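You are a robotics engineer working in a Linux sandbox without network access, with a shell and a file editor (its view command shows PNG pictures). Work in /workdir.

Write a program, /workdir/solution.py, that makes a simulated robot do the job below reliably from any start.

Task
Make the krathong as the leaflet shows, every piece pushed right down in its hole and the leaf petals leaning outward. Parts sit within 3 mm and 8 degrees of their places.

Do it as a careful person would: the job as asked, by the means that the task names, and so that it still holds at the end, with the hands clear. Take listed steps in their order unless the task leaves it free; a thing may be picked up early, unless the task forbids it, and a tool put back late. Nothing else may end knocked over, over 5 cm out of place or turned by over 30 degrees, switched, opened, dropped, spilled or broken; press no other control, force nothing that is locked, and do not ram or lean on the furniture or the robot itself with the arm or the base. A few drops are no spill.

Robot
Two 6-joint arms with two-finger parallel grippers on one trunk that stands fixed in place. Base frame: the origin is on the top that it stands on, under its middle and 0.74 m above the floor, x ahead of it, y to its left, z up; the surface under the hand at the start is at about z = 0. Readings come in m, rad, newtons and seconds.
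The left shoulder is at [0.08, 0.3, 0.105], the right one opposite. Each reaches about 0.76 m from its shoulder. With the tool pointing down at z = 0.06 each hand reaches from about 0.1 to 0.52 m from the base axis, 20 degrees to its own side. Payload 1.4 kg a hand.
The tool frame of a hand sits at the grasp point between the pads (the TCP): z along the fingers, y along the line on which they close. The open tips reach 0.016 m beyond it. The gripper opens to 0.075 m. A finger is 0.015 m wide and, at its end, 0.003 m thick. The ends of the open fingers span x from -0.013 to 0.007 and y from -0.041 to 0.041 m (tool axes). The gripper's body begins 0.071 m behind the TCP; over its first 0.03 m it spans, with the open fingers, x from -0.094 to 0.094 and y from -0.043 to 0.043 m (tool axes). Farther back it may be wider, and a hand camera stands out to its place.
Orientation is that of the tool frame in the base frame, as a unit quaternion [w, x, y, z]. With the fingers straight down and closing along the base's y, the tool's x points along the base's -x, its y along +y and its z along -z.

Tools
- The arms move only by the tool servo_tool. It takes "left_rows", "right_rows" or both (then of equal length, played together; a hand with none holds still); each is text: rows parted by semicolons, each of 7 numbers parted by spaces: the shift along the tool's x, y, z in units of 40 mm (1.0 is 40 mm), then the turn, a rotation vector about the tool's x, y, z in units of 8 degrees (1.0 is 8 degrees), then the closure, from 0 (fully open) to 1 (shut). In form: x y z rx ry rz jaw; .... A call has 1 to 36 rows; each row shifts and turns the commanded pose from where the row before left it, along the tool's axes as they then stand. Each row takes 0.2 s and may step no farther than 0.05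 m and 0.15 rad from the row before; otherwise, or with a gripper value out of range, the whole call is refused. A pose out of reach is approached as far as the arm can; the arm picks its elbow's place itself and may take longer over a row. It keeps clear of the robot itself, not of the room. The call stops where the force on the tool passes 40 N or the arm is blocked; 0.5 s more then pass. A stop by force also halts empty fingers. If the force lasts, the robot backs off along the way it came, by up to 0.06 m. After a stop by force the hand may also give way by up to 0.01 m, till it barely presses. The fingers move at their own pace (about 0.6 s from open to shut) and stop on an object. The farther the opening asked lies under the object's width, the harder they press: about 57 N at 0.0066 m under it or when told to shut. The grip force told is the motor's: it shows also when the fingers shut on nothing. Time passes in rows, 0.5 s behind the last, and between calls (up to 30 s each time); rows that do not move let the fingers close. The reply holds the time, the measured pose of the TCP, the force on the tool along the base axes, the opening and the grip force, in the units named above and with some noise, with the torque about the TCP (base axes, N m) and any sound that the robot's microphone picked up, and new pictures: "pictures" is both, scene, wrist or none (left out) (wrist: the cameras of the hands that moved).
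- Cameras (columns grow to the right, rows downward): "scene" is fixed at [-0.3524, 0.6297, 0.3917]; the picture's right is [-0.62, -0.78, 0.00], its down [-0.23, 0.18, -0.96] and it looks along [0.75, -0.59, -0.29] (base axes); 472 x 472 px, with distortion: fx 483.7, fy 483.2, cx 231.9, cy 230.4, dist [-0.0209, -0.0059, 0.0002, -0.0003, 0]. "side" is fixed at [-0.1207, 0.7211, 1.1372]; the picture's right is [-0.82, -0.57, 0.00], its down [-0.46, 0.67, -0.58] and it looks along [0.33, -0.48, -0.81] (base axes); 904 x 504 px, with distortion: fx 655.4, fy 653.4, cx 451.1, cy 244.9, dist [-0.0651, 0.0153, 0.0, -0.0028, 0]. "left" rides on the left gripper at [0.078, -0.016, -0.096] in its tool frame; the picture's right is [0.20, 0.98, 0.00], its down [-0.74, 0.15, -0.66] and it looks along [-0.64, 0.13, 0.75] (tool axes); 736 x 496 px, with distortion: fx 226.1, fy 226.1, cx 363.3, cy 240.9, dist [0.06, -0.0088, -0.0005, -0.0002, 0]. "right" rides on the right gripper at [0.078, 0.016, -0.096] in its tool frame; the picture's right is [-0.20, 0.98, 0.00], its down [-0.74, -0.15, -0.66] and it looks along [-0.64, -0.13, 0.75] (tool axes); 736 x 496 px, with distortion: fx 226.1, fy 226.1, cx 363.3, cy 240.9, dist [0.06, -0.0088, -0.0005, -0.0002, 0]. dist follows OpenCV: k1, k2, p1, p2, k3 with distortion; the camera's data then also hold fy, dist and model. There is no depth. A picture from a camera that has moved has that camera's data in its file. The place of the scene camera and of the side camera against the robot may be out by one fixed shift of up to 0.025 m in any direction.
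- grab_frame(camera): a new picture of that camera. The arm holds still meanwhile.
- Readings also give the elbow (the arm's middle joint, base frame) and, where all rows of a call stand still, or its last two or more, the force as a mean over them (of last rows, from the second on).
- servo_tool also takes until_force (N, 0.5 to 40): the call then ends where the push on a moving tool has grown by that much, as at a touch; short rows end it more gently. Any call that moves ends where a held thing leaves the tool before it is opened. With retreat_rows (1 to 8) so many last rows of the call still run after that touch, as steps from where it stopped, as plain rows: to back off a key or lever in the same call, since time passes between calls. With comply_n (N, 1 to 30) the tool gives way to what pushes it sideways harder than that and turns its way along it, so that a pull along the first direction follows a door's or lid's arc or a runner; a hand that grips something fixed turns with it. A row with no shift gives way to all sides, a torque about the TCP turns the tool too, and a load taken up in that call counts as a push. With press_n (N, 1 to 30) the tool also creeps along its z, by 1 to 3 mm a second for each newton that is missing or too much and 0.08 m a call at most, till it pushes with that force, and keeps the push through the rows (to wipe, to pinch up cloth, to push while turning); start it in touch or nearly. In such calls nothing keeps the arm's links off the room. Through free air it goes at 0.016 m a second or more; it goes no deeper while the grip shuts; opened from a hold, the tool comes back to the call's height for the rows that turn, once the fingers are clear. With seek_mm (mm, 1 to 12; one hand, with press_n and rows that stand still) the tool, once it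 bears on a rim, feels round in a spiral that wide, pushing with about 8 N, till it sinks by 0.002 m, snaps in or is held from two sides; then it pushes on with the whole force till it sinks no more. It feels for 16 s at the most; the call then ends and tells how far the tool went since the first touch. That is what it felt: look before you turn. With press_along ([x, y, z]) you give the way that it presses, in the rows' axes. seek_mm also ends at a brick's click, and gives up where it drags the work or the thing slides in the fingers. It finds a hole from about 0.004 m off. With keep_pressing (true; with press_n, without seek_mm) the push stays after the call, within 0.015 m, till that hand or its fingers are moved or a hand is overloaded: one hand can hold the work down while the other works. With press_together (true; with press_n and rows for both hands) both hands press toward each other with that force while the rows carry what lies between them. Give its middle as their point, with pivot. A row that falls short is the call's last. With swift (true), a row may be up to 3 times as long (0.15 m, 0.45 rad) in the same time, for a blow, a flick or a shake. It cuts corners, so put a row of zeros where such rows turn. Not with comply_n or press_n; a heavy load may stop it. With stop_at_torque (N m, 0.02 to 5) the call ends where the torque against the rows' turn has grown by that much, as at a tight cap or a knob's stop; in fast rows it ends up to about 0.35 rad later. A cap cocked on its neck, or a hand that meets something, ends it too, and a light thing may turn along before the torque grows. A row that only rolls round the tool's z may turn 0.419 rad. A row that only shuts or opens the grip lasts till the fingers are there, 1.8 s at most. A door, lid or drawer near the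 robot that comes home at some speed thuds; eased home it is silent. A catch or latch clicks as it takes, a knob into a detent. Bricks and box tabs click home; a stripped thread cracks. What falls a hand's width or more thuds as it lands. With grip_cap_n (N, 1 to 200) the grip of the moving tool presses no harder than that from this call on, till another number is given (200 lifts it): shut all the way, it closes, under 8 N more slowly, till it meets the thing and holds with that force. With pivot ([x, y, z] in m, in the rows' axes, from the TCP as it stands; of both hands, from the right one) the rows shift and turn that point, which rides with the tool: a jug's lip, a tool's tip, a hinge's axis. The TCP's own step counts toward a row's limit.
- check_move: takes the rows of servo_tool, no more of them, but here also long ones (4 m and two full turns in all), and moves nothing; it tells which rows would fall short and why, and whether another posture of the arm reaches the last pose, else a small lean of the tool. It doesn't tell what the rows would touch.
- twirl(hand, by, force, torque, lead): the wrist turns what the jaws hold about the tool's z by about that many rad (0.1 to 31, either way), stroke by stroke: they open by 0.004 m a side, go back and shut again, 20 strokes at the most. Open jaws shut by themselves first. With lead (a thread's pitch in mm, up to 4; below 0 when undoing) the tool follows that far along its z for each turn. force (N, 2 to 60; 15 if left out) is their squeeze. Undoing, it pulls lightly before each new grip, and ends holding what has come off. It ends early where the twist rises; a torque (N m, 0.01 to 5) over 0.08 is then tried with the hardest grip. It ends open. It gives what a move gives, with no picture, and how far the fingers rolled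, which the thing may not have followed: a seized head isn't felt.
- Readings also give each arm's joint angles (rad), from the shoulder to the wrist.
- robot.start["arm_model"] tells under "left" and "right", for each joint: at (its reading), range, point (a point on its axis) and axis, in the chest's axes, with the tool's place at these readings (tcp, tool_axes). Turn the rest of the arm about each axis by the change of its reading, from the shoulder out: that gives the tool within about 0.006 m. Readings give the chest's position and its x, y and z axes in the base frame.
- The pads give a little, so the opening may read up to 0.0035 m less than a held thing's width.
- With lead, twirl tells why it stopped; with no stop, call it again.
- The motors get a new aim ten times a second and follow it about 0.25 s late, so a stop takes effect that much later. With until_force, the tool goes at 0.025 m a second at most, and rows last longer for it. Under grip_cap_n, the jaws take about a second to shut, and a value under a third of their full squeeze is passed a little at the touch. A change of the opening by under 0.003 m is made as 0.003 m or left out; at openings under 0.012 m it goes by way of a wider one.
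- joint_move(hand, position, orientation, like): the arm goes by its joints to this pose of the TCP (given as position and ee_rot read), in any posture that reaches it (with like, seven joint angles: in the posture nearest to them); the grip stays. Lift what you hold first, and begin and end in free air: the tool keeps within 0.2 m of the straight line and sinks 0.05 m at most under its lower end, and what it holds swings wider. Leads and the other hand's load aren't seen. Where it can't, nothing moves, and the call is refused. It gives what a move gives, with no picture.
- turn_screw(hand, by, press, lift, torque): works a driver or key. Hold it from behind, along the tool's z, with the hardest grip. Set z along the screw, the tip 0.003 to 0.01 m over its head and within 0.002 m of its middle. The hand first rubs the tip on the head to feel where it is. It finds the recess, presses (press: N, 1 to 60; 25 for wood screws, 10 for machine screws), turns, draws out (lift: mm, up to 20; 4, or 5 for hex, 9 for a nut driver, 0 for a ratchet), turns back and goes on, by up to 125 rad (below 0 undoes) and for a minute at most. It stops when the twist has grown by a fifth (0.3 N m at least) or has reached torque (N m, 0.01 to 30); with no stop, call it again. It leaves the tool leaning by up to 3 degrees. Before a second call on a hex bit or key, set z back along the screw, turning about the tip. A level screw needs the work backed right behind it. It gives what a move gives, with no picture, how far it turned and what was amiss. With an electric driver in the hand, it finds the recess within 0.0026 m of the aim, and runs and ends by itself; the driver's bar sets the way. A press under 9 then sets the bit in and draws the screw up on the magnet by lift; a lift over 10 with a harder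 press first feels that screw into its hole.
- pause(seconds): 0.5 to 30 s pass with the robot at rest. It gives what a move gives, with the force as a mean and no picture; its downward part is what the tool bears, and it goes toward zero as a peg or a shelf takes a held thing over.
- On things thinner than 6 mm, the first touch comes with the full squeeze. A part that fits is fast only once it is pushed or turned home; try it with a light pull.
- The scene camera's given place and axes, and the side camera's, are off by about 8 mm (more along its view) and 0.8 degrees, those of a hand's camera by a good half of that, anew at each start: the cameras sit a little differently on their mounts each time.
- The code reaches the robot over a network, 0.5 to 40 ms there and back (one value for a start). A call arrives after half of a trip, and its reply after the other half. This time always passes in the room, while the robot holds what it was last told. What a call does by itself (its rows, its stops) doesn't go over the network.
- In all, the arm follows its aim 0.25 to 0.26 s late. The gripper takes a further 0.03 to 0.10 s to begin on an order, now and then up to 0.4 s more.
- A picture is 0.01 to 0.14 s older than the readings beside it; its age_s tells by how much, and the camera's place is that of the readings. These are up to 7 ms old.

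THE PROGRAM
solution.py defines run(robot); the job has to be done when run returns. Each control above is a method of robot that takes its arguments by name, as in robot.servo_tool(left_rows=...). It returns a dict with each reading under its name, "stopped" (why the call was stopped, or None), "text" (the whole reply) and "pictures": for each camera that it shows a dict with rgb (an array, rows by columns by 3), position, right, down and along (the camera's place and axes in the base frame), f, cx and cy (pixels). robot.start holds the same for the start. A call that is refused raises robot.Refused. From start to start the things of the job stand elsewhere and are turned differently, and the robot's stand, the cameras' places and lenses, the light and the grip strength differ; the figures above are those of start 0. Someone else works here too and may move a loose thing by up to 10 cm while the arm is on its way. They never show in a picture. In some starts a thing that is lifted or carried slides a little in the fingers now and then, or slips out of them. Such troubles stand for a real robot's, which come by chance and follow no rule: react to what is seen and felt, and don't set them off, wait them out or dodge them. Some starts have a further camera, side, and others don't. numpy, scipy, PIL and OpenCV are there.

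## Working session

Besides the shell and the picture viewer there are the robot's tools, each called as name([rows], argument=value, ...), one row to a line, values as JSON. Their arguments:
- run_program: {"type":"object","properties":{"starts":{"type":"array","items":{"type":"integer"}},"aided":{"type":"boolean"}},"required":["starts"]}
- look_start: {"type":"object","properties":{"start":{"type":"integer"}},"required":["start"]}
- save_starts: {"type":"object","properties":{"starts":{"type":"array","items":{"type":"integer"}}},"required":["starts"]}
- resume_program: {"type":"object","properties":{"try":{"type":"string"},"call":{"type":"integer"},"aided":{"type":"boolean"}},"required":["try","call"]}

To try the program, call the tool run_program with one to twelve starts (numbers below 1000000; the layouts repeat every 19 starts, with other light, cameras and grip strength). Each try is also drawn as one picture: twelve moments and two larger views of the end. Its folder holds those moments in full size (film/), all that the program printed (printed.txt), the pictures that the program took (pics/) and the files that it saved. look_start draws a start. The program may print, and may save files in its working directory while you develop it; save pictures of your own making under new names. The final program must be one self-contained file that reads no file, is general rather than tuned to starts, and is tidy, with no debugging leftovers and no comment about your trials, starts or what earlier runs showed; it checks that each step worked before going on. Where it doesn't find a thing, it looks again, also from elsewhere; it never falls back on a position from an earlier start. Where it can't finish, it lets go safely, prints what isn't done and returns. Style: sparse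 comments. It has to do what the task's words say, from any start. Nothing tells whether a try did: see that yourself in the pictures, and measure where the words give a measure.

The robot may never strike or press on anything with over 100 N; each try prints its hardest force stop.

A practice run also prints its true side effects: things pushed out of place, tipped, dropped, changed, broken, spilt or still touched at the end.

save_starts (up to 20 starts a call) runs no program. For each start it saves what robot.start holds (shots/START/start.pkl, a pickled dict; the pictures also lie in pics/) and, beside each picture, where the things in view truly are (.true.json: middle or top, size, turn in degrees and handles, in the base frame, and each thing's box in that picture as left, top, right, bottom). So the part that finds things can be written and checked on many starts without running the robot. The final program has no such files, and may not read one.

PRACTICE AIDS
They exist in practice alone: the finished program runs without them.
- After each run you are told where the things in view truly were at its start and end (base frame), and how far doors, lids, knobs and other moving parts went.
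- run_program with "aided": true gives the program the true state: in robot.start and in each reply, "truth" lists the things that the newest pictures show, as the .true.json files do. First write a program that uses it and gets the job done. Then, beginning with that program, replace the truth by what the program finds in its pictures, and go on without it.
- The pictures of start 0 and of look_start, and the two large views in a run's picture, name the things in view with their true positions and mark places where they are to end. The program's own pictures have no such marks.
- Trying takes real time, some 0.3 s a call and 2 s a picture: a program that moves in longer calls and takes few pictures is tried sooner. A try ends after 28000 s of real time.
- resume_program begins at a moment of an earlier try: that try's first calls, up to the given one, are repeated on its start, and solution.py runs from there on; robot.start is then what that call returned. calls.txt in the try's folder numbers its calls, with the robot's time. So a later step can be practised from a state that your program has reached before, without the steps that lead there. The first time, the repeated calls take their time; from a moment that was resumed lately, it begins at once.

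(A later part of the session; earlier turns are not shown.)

```bash
cd /workdir && cat prog/f_find.py prog/b_fit.py
```

```text
# ---------------------------------------------------------------- finding the pieces

MAIN_TINT = {'petal': 'green', 'marigold': 'orange', 'amaranth': 'purple', 'candle': 'yellow', 'incense': 'red'}
FLOWERS, STICKS = ('marigold', 'amaranth'), ('candle', 'incense')
SURE = {'petal': 0.62, 'marigold': 0.55, 'amaranth': 0.55, 'candle': 0.55, 'incense': 0.42}


class Piece(Thing):
    def __init__(self, kind, T, spread=(6 * MM, 12 * DEG)):
        super().__init__(piece_shape(kind), T, spread)
        self.kind, self.quality, self.upright = kind, 1.0, False

    @property
    def centre(self):
        return apply(self.T, self.shape.hull.centre)

    @property
    def sure(self):
        return bool(self.quality > SURE[self.kind])

    def overlaps(self, other):
        inner = apply(self.T, probes(self.kind)[0])
        return isinstance(other, Piece) and (norm(self.centre - other.centre) < 9 * MM
                                             or (other.distance(inner) < 0).mean() > 0.4)


def votes(views, P, tints, partly=0.0):
    """The share of the pictures in which each point shows each tint; another piece's tint counts partly."""
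    table = np.array([[1.0 if name == tint else partly * (name in MAIN_TINT.values()) for tint in tints] for name in TINTS])
    total, count = np.zeros((len(P), len(tints))), np.full((len(P), 1), 0.4)
    for view in views:
        seen = view.tint_at(P)
        weight = ((seen != TINTS.index('hidden')) * np.minimum(0.3 / norm(P - view.eye()), 1) ** 3)[:, None]
        total += weight * table[seen]
        count += weight
    return total / count


def best_views(views, point, count, things=()):
    """The nearest pictures that show the point."""
    around = point + 0.015 * np.eye(4, 3)
    ranked = sorted((norm(view.eye() - point), k) for k, view in enumerate(views) if view.sees(around, things).sum() > 2)
    return [views[k] for n, (far, k) in enumerate(ranked[:count]) if n < 3 or far < 1.7 * ranked[0][0]]


@functools.lru_cache(None)
def probes(kind):
    """Points just inside a piece's parts, with their tints and weights."""
    points, tints, weights = [], [], []
    for solid in piece_shape(kind).solids:
        if solid.colour in TINTS:
            inner = solid.points.mean(0) + (solid.points - solid.points.mean(0)) * (0.8 if solid.radius > 6 * MM else 0.3)
            if kind in STICKS:
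                inner = along(solid.points[:, 2].min().clip(0) * EZ, solid.points[:, 2].max() * EZ, 2 * MM)
            chosen = [inner.mean(0)]
            for _ in range(int(solid.radius / (3 * MM))):
                chosen.append(inner[cdist(inner, chosen).min(1).argmax()])
            points += chosen
            tints += [solid.colour] * len(chosen)
            weights += [len(chosen) ** -0.6] * len(chosen)
    return np.array(points), tints, np.array(weights) / sum(weights)


def clearance(P, things):
    """How far points are from the table and the things."""
    return gaps(P, 0.0, things)


def ground_under(spot, things):
    column = spot * [1, 1, 0] + np.arange(100, -1, -1)[:, None] * 0.5 * MM * EZ
    return column[np.argmax(clearance(column, things) <= 0)]


def likely_poses(views, kind, spot, known, count=5):
    """Poses round the spot at which the piece rests on something, and its parts show their tints in the pictures."""
    points, tints, weights = probes(kind)
    names, main = sorted(set(tints)), points[np.array(tints) == MAIN_TINT[kind]].mean(0)
    corners = piece_shape(kind).points[::1 if kind == 'petal' else 3]
    step, cells = 2.2 * MM, int((min(norm(corners - main).max(), 0.06) + 0.018) / (2.2 * MM))
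    grid = spot + step * np.moveaxis(np.mgrid[-cells:cells + 1, -cells:cells + 1, -cells:cells + 1], 0, -1)
    free, field = clearance(grid, known), np.zeros(grid.shape[:3] + (len(names),), np.float32)
    field[free > -2 * MM] = votes(views, grid[free > -2 * MM], names, 0.5)
    field = ndimage.gaussian_filter(field, (0.6, 0.6, 0.6, 0))
    which = [names.index(tint) for tint in tints]

    def cell(T, P):
        return tuple(np.moveaxis(np.rint((apply(T, P) - spot) / step).astype(int).clip(-cells, cells) + cells, -1, 0))

    def merit(T):
        lowest = free[cell(T, corners)].min(-1)
        return field[(*cell(T, points), which)] @ weights - 25 * (np.abs(lowest) - 2.5 * MM).clip(0, 0.01)

    n = 24000 if kind == 'petal' else 6000
    R = (turn(EZ, RNG.uniform(-np.pi, np.pi, n)) @ turn(EX, RNG.normal(np.pi / 2, 0.6, n))
         @ turn(EZ, np.pi * RNG.integers(2, size=n) + RNG.normal(0, 0.6, n)))
    T = pose(R, RNG.normal(spot, 8 * MM, (n, 3)) - R @ main)
    if kind == 'petal':
        bud, odds = points[tints.index('white')], field[..., names.index('white')].ravel().astype(float) ** 8 + 1e-12
        T[::2, :3, 3] = grid.reshape(-1, 3)[RNG.choice(len(odds), n // 2, p=odds / odds.sum())] - R[::2] @ bud
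    T = T[norm(apply(T, main) - spot) < 0.03]
    for keep, scale in ((400, 1), (300, 0.7), (200, 0.5), (150, 0.4), (100, 0.3), (100, 0.2), (100, 0.15)):
        T = T[np.argsort(-merit(T))[:keep]]
        moves = RNG.normal(size=(len(T), 16, 6)) * np.repeat([3 * MM, 12 * DEG], 3) * scale
        moves[:, 0] = 0
        pivots = pose(p=points[RNG.integers(len(points), size=(len(T), 16))])
        T = T[:, None] @ pivots @ twist(moves) @ inv(pivots)
        T = T[np.arange(len(T)), merit(T).argmax(1)]
    chosen = []
    for each in T[np.argsort(-merit(T))]:
        if merit(each) > 0.35 and all(differ(kind, each, other) for other in chosen):
            chosen.append(each)
    return chosen[:count]


def differ(kind, A, B):
    far, wide = gap(A, B)
    return far > 8 * MM or (wide if kind == 'petal' else norm(A[:3, 2] - B[:3, 2])) > 0.45


def turned_over(T):
    """The pose of a petal that has the same outline but shows its other face."""
    return T @ pose(turn(unit([0, 0.24, 1]), np.pi))


def quality(matches, piece):
    """How well a piece's parts and marks lie on the edges: each colour counts by the root of its length."""
    parts = np.array([agreement(matches, piece, [colour]) for colour in np.unique(piece.shape.colours)])
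    return parts[:, 0] @ np.sqrt(parts[:, 1]) / (np.sqrt(parts[:, 1]).sum() + 1)


def evidence(matches, piece, doubt):
    """What speaks for a piece's pose; parts that it puts out of sight add nothing."""
    colours = np.unique(piece.shape.colours)
    parts = np.array([agreement(matches, piece, [colour]) for colour in colours])
    return (parts[:, 0] - 0.3 - doubt) @ (parts[:, 1] * np.where(np.isin(colours, BLOSSOMS), 0.3, 1))


def fitted(views, kind, T, others, upright=False):
    """A piece moved from T onto the pictures' edges. Its quality is less where it lacks its tint, floats or sinks."""
    piece = Piece(kind, T, ((4 * MM, 4 * MM, 0.5 * MM), (DEG, DEG, 4 * DEG)) if upright else (6 * MM, 12 * DEG))
    piece.quality = quality(fit(views, [piece], others, (5, 3, 2, 1.5), [view.node for view in views]), piece)
    piece.upright = upright
    if kind != 'incense':
        piece.quality -= max(0.4 - tint_share(views, piece), 0)
    if not upright:
        resting = piece.shape.solids[-1] if kind in FLOWERS else piece.shape
        sunk, floating = (clearance(apply(piece.T, part.points), others).min() for part in (piece.shape, resting))
        piece.quality -= 0.05 + 30 * (max(-sunk - 3 * MM, 0) + max(floating - 3 * MM, 0))
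    return piece


def tint_share(views, piece):
    points, tints, _ = probes(piece.kind)
    tint = MAIN_TINT[piece.kind]
    return votes(views, apply(piece.T, points[np.array(tints) == tint]), [tint]).mean()


def piece_in(views, kind, hole, known):
    """The piece that stands in a hole, if there seems to be one."""
    views = best_views(views, hole[:3, 3] + 0.025 * EZ, 9, known)
    poses = [hole, hole @ pose(turn(EZ, np.pi))][:1 + (kind == 'petal')]
    tries = [fitted(views, kind, T, known, True) for T in poses
             if len(views) > 1 and (kind == 'incense' or tint_share(views, Piece(kind, T)) > 0.4)]
    return max(tries, key=lambda piece: piece.quality, default=None)


def piece_at(views, kind, spot, known):
    """The piece that best explains what the pictures show at the spot."""
    views, tries = best_views(views, spot + 5 * MM * EZ, 9, [thing for thing in known if isinstance(thing, Holder)]), []
    if len(views) < 2:
        return None
    if kind in FLOWERS:
        ground = ground_under(spot, [thing for thing in known if isinstance(thing, Holder)])
        for R in (np.eye(3), turn(EX, np.pi)):
            tries.append(fitted(views, kind, pose(R, ground - (piece_shape(kind).points @ R[2]).min() * EZ), known, True))
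            if tries[-1].quality > SURE[kind] + 0.15:
                return tries[-1]
    for T in likely_poses(views, kind, spot, known):
        tries.append(fitted(views, kind, T, known))
        if kind == 'petal':
            tries.append(fitted(views, kind, turned_over(tries[-1].T), known))
        if max(piece.quality for piece in tries) > SURE[kind] + 0.1:
            break
    return max(tries, key=lambda piece: piece.quality, default=None)


def find_pieces(views, kind, count, P, known):
    """Up to so many pieces of a kind that lie among the points and are not known yet; the clearest are taken first."""
    found, tree = [], cKDTree(P)

    def claim():
        for view in views:
            view.claim([thing for thing in known + found if isinstance(thing, Piece)])

    def take(piece, least):
        if piece and piece.quality > least and not any(piece.overlaps(other) for other in known + found):
            found.append(piece)
            claim()

    claim()
    for rack in known:
        for name, T in rack.holes if isinstance(rack, Holder) else ():
            if name == kind and len(found) < count and tree.query((rack.T @ T)[:3, 3])[0] < 0.01:
                take(piece_in(views, kind, rack.T @ T, known + found), SURE[kind])
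    if len(found) < count:
        P = P[votes(views, P, [MAIN_TINT[kind]])[:, 0] > 0.25]
        around = cKDTree(P).query_ball_point(P, 13 * MM)
    for least in (SURE[kind], 0.3):
        untried = np.ones(len(P), bool)
        for _ in range(2 * (count - len(found)) + 2):
            if len(found) == count:
                break
            share = votes(views, P, [MAIN_TINT[kind]])[:, 0] * untried
            if not (share > 0.3).any():
                break
            spot = P[np.argmax([(share[near] ** 4).sum() for near in around] * (share > 0.3))]
            piece = piece_at(views, kind, spot, known + found)
            take(piece, least)
            untried &= norm(P - spot) > 20 * MM
    return found

# ---------------------------------------------------------------- shapes

BEVELS = unit([v for v in itertools.product((-1, 0, 1), repeat=3) if any(v)])


class Solid:
    """A convex body."""

    def __init__(self, points, colour=None):
        hull = ConvexHull(points)
        eq = hull.equations
        self.colour, self.points = colour, hull.points[hull.vertices]
        self.planes = eq[np.unique(np.round(eq, 5), axis=0, return_index=True)[1]]
        self.bounds = np.vstack([self.planes, np.c_[BEVELS, -(self.points @ BEVELS.T).max(0)]])
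        self.centre = (self.points.min(0) + self.points.max(0)) / 2
        self.radius = norm(self.points - self.centre).max()
        self.edges = [(*hull.points[np.delete(hull.simplices[i], k)], eq[i, :3], eq[j, :3])
                      for i, near in enumerate(hull.neighbors) for k, j in enumerate(near)
                      if i < j and eq[i, :3] @ eq[j, :3] < 0.9995]

    def distance(self, P):
        return (self.bounds[:, :3] @ P.T + self.bounds[:, 3:]).max(0)

    def crossed(self, eye, P, grow=0.0):
        """Whether the solid lies on the way from the eye to each point."""
        d = P - eye
        t = np.clip(d @ (self.centre - eye) / (d * d).sum(1), 0, 1)
        hit = norm(eye + t[:, None] * d - self.centre) < self.radius + grow
        if hit.any():
            a = self.planes[:, :3] @ eye + self.planes[:, 3] - grow
            b = d[hit] @ self.planes[:, :3].T
            t = -a / np.where(np.abs(b) < 1e-12, 1e-12, b)
            hit[hit] = np.where(b < 0, t, 0).max(1).clip(0) < np.where(b >= 0, t, 1).min(1).clip(None, 1)
        return hit


def box(low, high):
    return np.array(list(itertools.product(*zip(low, high))), float)


def ring(radius, z=0.0, n=16):
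    return radius * polar(2 * np.pi * np.arange(n) / n) + z * EZ


def lathe(profile, n=16):
    return np.vstack([ring(r, z, n) for r, z in profile])


class Shape:
    """Coloured solids, and marks: polygons on their faces, counter-clockwise about the face's normal."""

    def __init__(self, solids, marks=(), step=2.5 * MM):
        self.solids = solids
        self.points = np.vstack([solid.points for solid in solids])
        self.hull = Solid(box(self.points.min(0), self.points.max(0)))
        rows, colours, owner = [], [], []
        for solid in solids:
            for a, b, n1, n2 in solid.edges if solid.colour else ():
                for p in along(a, b, min(step, solid.radius / 7)):
                    rows.append([p, unit(b - a), n1, n2, n1 + n2])
                    colours.append(solid.colour)
                    owner.append(-1)
        for k, (corners, normal, colour) in enumerate(marks):
            for a, b in zip(corners, np.roll(corners, -1, 0)):
                for p in along(a, b, step):
                    rows.append([p, unit(b - a), normal, -normal, np.cross(b - a, normal)])
                    colours.append(colour)
                    owner.append(k)
        self.rows, self.colours, self.owner = np.array(rows).reshape(-1, 5, 3), np.array(colours), np.array(owner)

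    def distance(self, P):
        return np.min([solid.distance(P) for solid in self.solids], 0)

    def crossed(self, eye, P, grow=0.0):
        hit = self.hull.crossed(eye, P, grow)
        if hit.any():
            hit[hit] = np.any([solid.crossed(eye, P[hit], grow) for solid in self.solids], 0)
        return hit

    def outline(self, eye):
        """Points of the contour seen from the eye, with its direction, its outer side and its colour."""
        P, tangent, n1, n2, out = self.rows.transpose(1, 0, 2)
        ray = unit(eye - P)
        f1, f2 = (ray * n1).sum(1), (ray * n2).sum(1)
        k = np.flatnonzero(np.where(self.owner < 0, f1 * f2 < 0, f1 > 0.3))
        side = unit(np.cross(tangent[k], ray[k]))
        side *= np.sign((side * out[k]).sum(1))[:, None]
        free = ~self.crossed(eye, P[k] + np.where(self.owner[k, None] >= 0, 3 * MM * ray[k], 0.3 * MM * side))
        for solid in self.solids:
            same = self.colours[k] == solid.colour
            if same.any():
                free[same] &= ~solid.crossed(eye, (P[k] + 0.8 * MM * side - 0.1 * ray[k])[same])
        k = k[free]
        return P[k], tangent[k], side[free], self.colours[k]


class Node:
    """A pose under estimation, with what is known of it beforehand. Without a spread it is fixed."""

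    def __init__(self, T, spread=None, parent=None):
        self.parent, self.cover = parent, np.zeros((6, 6))
        self.reset(T, spread)

    def reset(self, T, spread=None):
        self.T, self.prior, self.info = T, T, None
        if spread is not None:
            sigma = np.concatenate([np.broadcast_to(s, 3) for s in spread])
            A = np.kron(np.eye(2), T[:3, :3])
            self.info = A.T @ np.diag(sigma ** -2.0) @ A

    def loosen(self, spread):
        """Takes the last fit as what is known, less sure by the spread."""
        self.reset(self.T, spread)
        self.info = np.linalg.inv(np.linalg.inv(self.info) + self.cover)

    def line(self):
        return [self] + (self.parent.line() if self.parent else [])

    def world(self):
        return self.parent.world() @ self.T if self.parent else self.T


class Thing:
    """A shape at a place."""

    def __init__(self, shape, T=np.eye(4), spread=None, parent=None):
        self.shape, self.node = shape, Node(T, spread, parent)

    @property
    def T(self):
        return self.node.world()

    def distance(self, P):
        return self.shape.distance(apply(inv(self.T), P))

    def crossed(self, eye, P, grow=0.0):
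        back = inv(self.T)
        return self.shape.crossed(apply(back, eye), apply(back, P), grow)


# ---------------------------------------------------------------- pictures, and fitting shapes to them

def camera_pose(picture):
    return pose(frame(picture['along'], picture['right']), picture['position'])


class Lens:
    def __init__(self, picture):
        self.f = np.array([picture['f'], picture.get('fy', picture['f'])], float)
        self.c = np.array([picture['cx'], picture['cy']]) - 0.5
        self.dist = np.array(picture.get('dist', np.zeros(5)), float)
        self.K = np.array([[self.f[0], 0, self.c[0]], [0, self.f[1], self.c[1]], [0, 0, 1]])
        self.size = np.array(picture['rgb'].shape[1::-1])

    def project(self, P):
        z = np.maximum(P[..., 2], MM)
        x, y = P[..., 0] / z, P[..., 1] / z
        k1, k2, p1, p2, k3 = self.dist
        r2 = np.minimum(x * x + y * y, 4.5)
        k = 1 + r2 * (k1 + r2 * (k2 + r2 * k3))
        u = x * k + 2 * p1 * x * y + p2 * (r2 + 2 * x * x)
        v = y * k + 2 * p2 * x * y + p1 * (r2 + 2 * y * y)
        return np.stack([u, v], -1) * self.f + self.c

    def rays(self, uv):
        uv = np.asarray(uv, float)
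        if not uv.size:
            return np.zeros((0, 3))
        stop = (cv2.TERM_CRITERIA_COUNT, 20, 0)
        xy = cv2.undistortPointsIter(uv.reshape(-1, 1, 2), self.K, self.dist, None, None, stop).reshape(uv.shape)
        return unit(np.concatenate([xy, np.ones_like(xy[..., :1])], -1))

    def covers(self, P, margin=3):
        uv = self.project(P)
        return (P[..., 2] > 0.02) & np.all((uv >= margin) & (uv <= self.size - 1 - margin), -1)


def sample(image, uv):
    flat = np.clip(uv, -99, 4000).astype(np.float32).reshape(-1, 2)
    grid = np.zeros((len(flat) // 1000 * 1000 + 1000, 2), np.float32)
    grid[:len(flat)] = flat
    out = cv2.remap(image, grid.reshape(-1, 1000, 2), None, cv2.INTER_LINEAR)
    return out.reshape((-1,) + image.shape[2:])[:len(flat)].reshape(uv.shape[:-1] + image.shape[2:])


TINTS = ['plain', 'hidden', 'green', 'orange', 'purple', 'yellow', 'red', 'white']


class View:
    """A picture from a hand's camera, with the pose of that hand and what was in the way."""

    def __init__(self, arm, rgb, others=()):
        self.arm, self.rgb, self.others = arm, rgb, list(others)
        self.q, self.width = arm.q, arm.width
        self.renew()

    def renew(self, T=None, spread=(1.5 * MM, 0.25 * DEG)):
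        self.node = Node(self.arm.tool(self.q) if T is None else T, spread)
        self.mount = self.arm.mount()
        self.blockers = [Thing(gripper(self.width), parent=self.node)] + self.others

    def camera(self):
        return self.node.world() @ self.mount

    def eye(self):
        return self.camera()[:3, 3]

    def pixel(self, P):
        return self.arm.lens.project(apply(inv(self.camera()), P))

    def colour(self, uv):
        return sample(self.rgb, uv) * self.arm.gains

    def tints(self):
        """For each pixel, which of TINTS it shows."""
        red, green, blue = np.moveaxis(cv2.GaussianBlur(self.rgb * self.arm.gains, (0, 0), 0.7) + 4, -1, 0)
        u, v = np.log(green / red), np.log(blue / red)
        rows, columns = np.mgrid[2:len(red):4, 2:len(red[0]):4]
        rays = self.ray(np.c_[columns.ravel(), rows.ravel()])
        free = self.sees(self.eye() + rays * np.minimum(self.eye()[2] / np.maximum(-rays[:, 2:], 1e-3), 0.6), grow=3 * MM)
        hidden = cv2.resize(np.uint8(~free).reshape(rows.shape), red.shape[::-1], interpolation=cv2.INTER_NEAREST) > 0
        tests = [hidden, (u > 0.06) & (v < 0.05), (v < -1.15) & (u < 0.17 * v - 0.16), (u < -0.35) & (v > u + 0.25),
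                 v < -1.2, (u < -0.45) & (v > u - 0.33), (v > -0.22) & (red > 70)]
        return np.uint8(np.select(tests, range(1, len(TINTS))))

    def unclaimed(self):
        return self.tints

    def claim(self, things):
        """Leaves only the tints that these things don't explain."""
        self.unclaimed = self.tints.copy()
        for thing in things:
            for solid in thing.shape.solids:
                local = apply(inv(self.camera()) @ thing.T, solid.points)
                if self.arm.lens.covers(local, -40).all():
                    corners = cv2.convexHull(np.int32(np.rint(self.arm.lens.project(local))))
                    cv2.fillConvexPoly(self.unclaimed, corners, TINTS.index('hidden'))
                    cv2.polylines(self.unclaimed, [corners], True, TINTS.index('hidden'), 2)

    def tint_at(self, P):
        local = apply(np.float32(inv(self.camera())), np.float32(P))
        uv = np.rint(self.arm.lens.project(local)).astype(int)
        inside = (local[:, 2] > 0.02) & np.all((uv >= 0) & (uv < self.arm.lens.size), 1)
        return np.where(inside, self.unclaimed[uv[:, 1] * inside, uv[:, 0] * inside], TINTS.index('hidden'))

    def ray(self, uv):
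        return self.arm.lens.rays(uv) @ self.camera()[:3, :3].T

    def sees(self, P, things=(), grow=MM):
        seen, eye = self.arm.lens.covers(apply(inv(self.camera()), P)), self.eye()
        for thing in itertools.chain(self.blockers, things):
            if seen.any():
                seen[seen] = ~thing.crossed(eye, P[seen], grow)
        return seen


# Mixes of red, green and blue that are higher inside a thing of this colour than around it,
# and the least step across its edge as a part of the brightness. A crease may step either way.
CUES = {'dark': ((-0.5, -0.5, 0), 0.10), 'light': ((0.5, 0.6, -0.4), 0.08), 'green': ((-1, 1.08, -0.22), 0.06),
        'white': ((-0.3, 0, 1), 0.08), 'orange': ((0.35, 0, -1), 0.08), 'purple': ((0.2, -1, 0.6), 0.08),
        'yellow': ((0.35, 0.35, -1), 0.08), 'red': ((0.75, -1, 0.2), 0.05), 'tan': ((0.3, -0.4, -0.5), 0.06),
        'pale': ((-0.75, 1, 0), 0.05), 'crease': ((0.2, 0.6, 0.2), 0.05)}

# A blossom's outline is ragged, so its points count for little.
BLOSSOMS, BLOSSOM_TRUST = ('orange', 'purple'), 0.1


def find_edges(view, uv, normal, colours, reach):
    """The shift along each normal to the likeliest edge, and a weight for it."""
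    s = np.arange(-reach - 2.5, reach + 2.75, 0.5)
    line = uv[:, None] + s[:, None] * normal[:, None]
    side = 0.6 * normal[:, None, ::-1] * [1, -1]
    profile = (view.colour(line + side) + view.colour(line - side)) / 2
    mix = np.array([CUES[c][0] for c in colours])
    least = np.array([CUES[c][1] for c in colours])
    level = ndimage.maximum_filter1d(profile[..., :2].mean(-1), 9, axis=1) + 12
    fall = -7 * ndimage.gaussian_filter1d(np.einsum('nsc,nc->ns', profile, mix), 1.3, axis=1, order=1)
    fall = np.where((colours == 'crease')[:, None], np.abs(fall), fall)
    strength = fall / level / least[:, None]
    peak = (fall >= np.roll(fall, 1, 1)) & (fall >= np.roll(fall, -1, 1)) & (np.abs(s) <= reach + 0.5)
    merit = np.where(peak, np.sqrt(strength.clip(0)) * np.exp(-0.5 * (s / reach) ** 2), 0)
    i, k = np.arange(len(uv)), np.argmax(merit, 1).clip(1, len(s) - 2)
    a, b, c = fall[i, k - 1], fall[i, k], fall[i, k + 1]
    shift = s[k] + 0.25 * (a - c) / np.minimum(a - 2 * b + c, -1e-6)
    return shift.clip(-reach - 1, reach + 1), np.where(peak[i, k], (strength[i, k] - 0.8).clip(0, 1), 0)


def match(view, thing, others, reach):
    """Pairs the thing's contour with edges in the picture."""
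    T = thing.T
    P, tangent, side, colours = thing.shape.outline(apply(inv(T), view.eye()))
    k = view.sees(apply(T, P), [other for other in others if other is not thing])
    if not k.any():
        return None
    P, tangent, side, colours = P[k], tangent[k], side[k], colours[k]
    uv = view.pixel(apply(T, P))
    normal = unit(view.pixel(apply(T, P + 1e-4 * tangent)) - uv)[:, ::-1] * [1, -1]
    normal *= np.sign(((view.pixel(apply(T, P + 1e-4 * side)) - uv) * normal).sum(1))[:, None]
    shift, weight = find_edges(view, uv, normal, colours, reach + ('orange' in colours))
    return SimpleNamespace(view=view, thing=thing, P=P, normal=normal, goal=(uv * normal).sum(1) + shift,
                           weight=weight, miss=shift, colours=colours, rough=1 + (colours == 'orange'),
                           trust=np.where(np.isin(colours, BLOSSOMS), BLOSSOM_TRUST, 1))


def agreement(matches, thing, colours=None, view=None, within=1.2):
    """The part of a thing's contour that lies on an edge, and how many of its points were in sight."""
    hits = [(m.weight * (np.abs(m.miss) < within * m.rough))[np.isin(m.colours, colours or m.colours)]
            for m in matches if m.thing is thing and view in (None, m.view)]
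    hits = np.concatenate(hits + [[]])
    return hits.sum() / max(len(hits), 1), len(hits)


def fit(views, things, others=(), reaches=(8, 5, 3, 2, 2), fixed=()):
    """Moves the free nodes till the things' contours lie on the pictures' edges."""
    nodes = {n: None for item in [*views, *things] for n in item.node.line() if n.info is not None and n not in fixed}
    slot = {n: slice(6 * k, 6 * k + 6) for k, n in enumerate(nodes)}
    for reach in reaches:
        matches = [m for m in (match(view, thing, others, reach) for view in views for thing in things) if m]
        for scale in (0.8, 0.45, 0.3):
            H, g = np.zeros((6 * len(nodes),) * 2), np.zeros(6 * len(nodes))
            for m in matches:
                W = apply(m.thing.T, m.P)
                at = (m.view.pixel(W + 1e-5 * np.eye(4, 3)[:, None]) * m.normal).sum(-1)
                slope, m.miss = (at[:3] - at[3]).T / 1e-5, m.goal - at[3]
                J = np.zeros((len(W), len(g)))
                for sign, line in ((1, m.thing.node.line()), (-1, m.view.node.line())):
                    for n in line:
                        if n in slot:
                            T = n.world()
                            local = slope @ T[:3, :3]
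                            J[:, slot[n]] += sign * np.hstack([local, np.cross(apply(inv(T), W), local)])
                w = m.trust * m.weight / (1 + (m.miss / (scale * reach * m.rough)) ** 2) ** 2 / (0.3 * reach * m.rough) ** 2
                H += J.T @ (J * w[:, None])
                g += J.T @ (w * m.miss)
            for n in nodes:
                H[slot[n], slot[n]] += n.info
                g[slot[n]] -= n.info @ untwist(inv(n.prior) @ n.T)
            step = np.linalg.solve(H, g)
            for n in nodes:
                n.T = n.T @ twist(step[slot[n]])
    cover = np.linalg.inv(H)
    for n in nodes:
        n.cover = cover[slot[n], slot[n]]
    return matches
```

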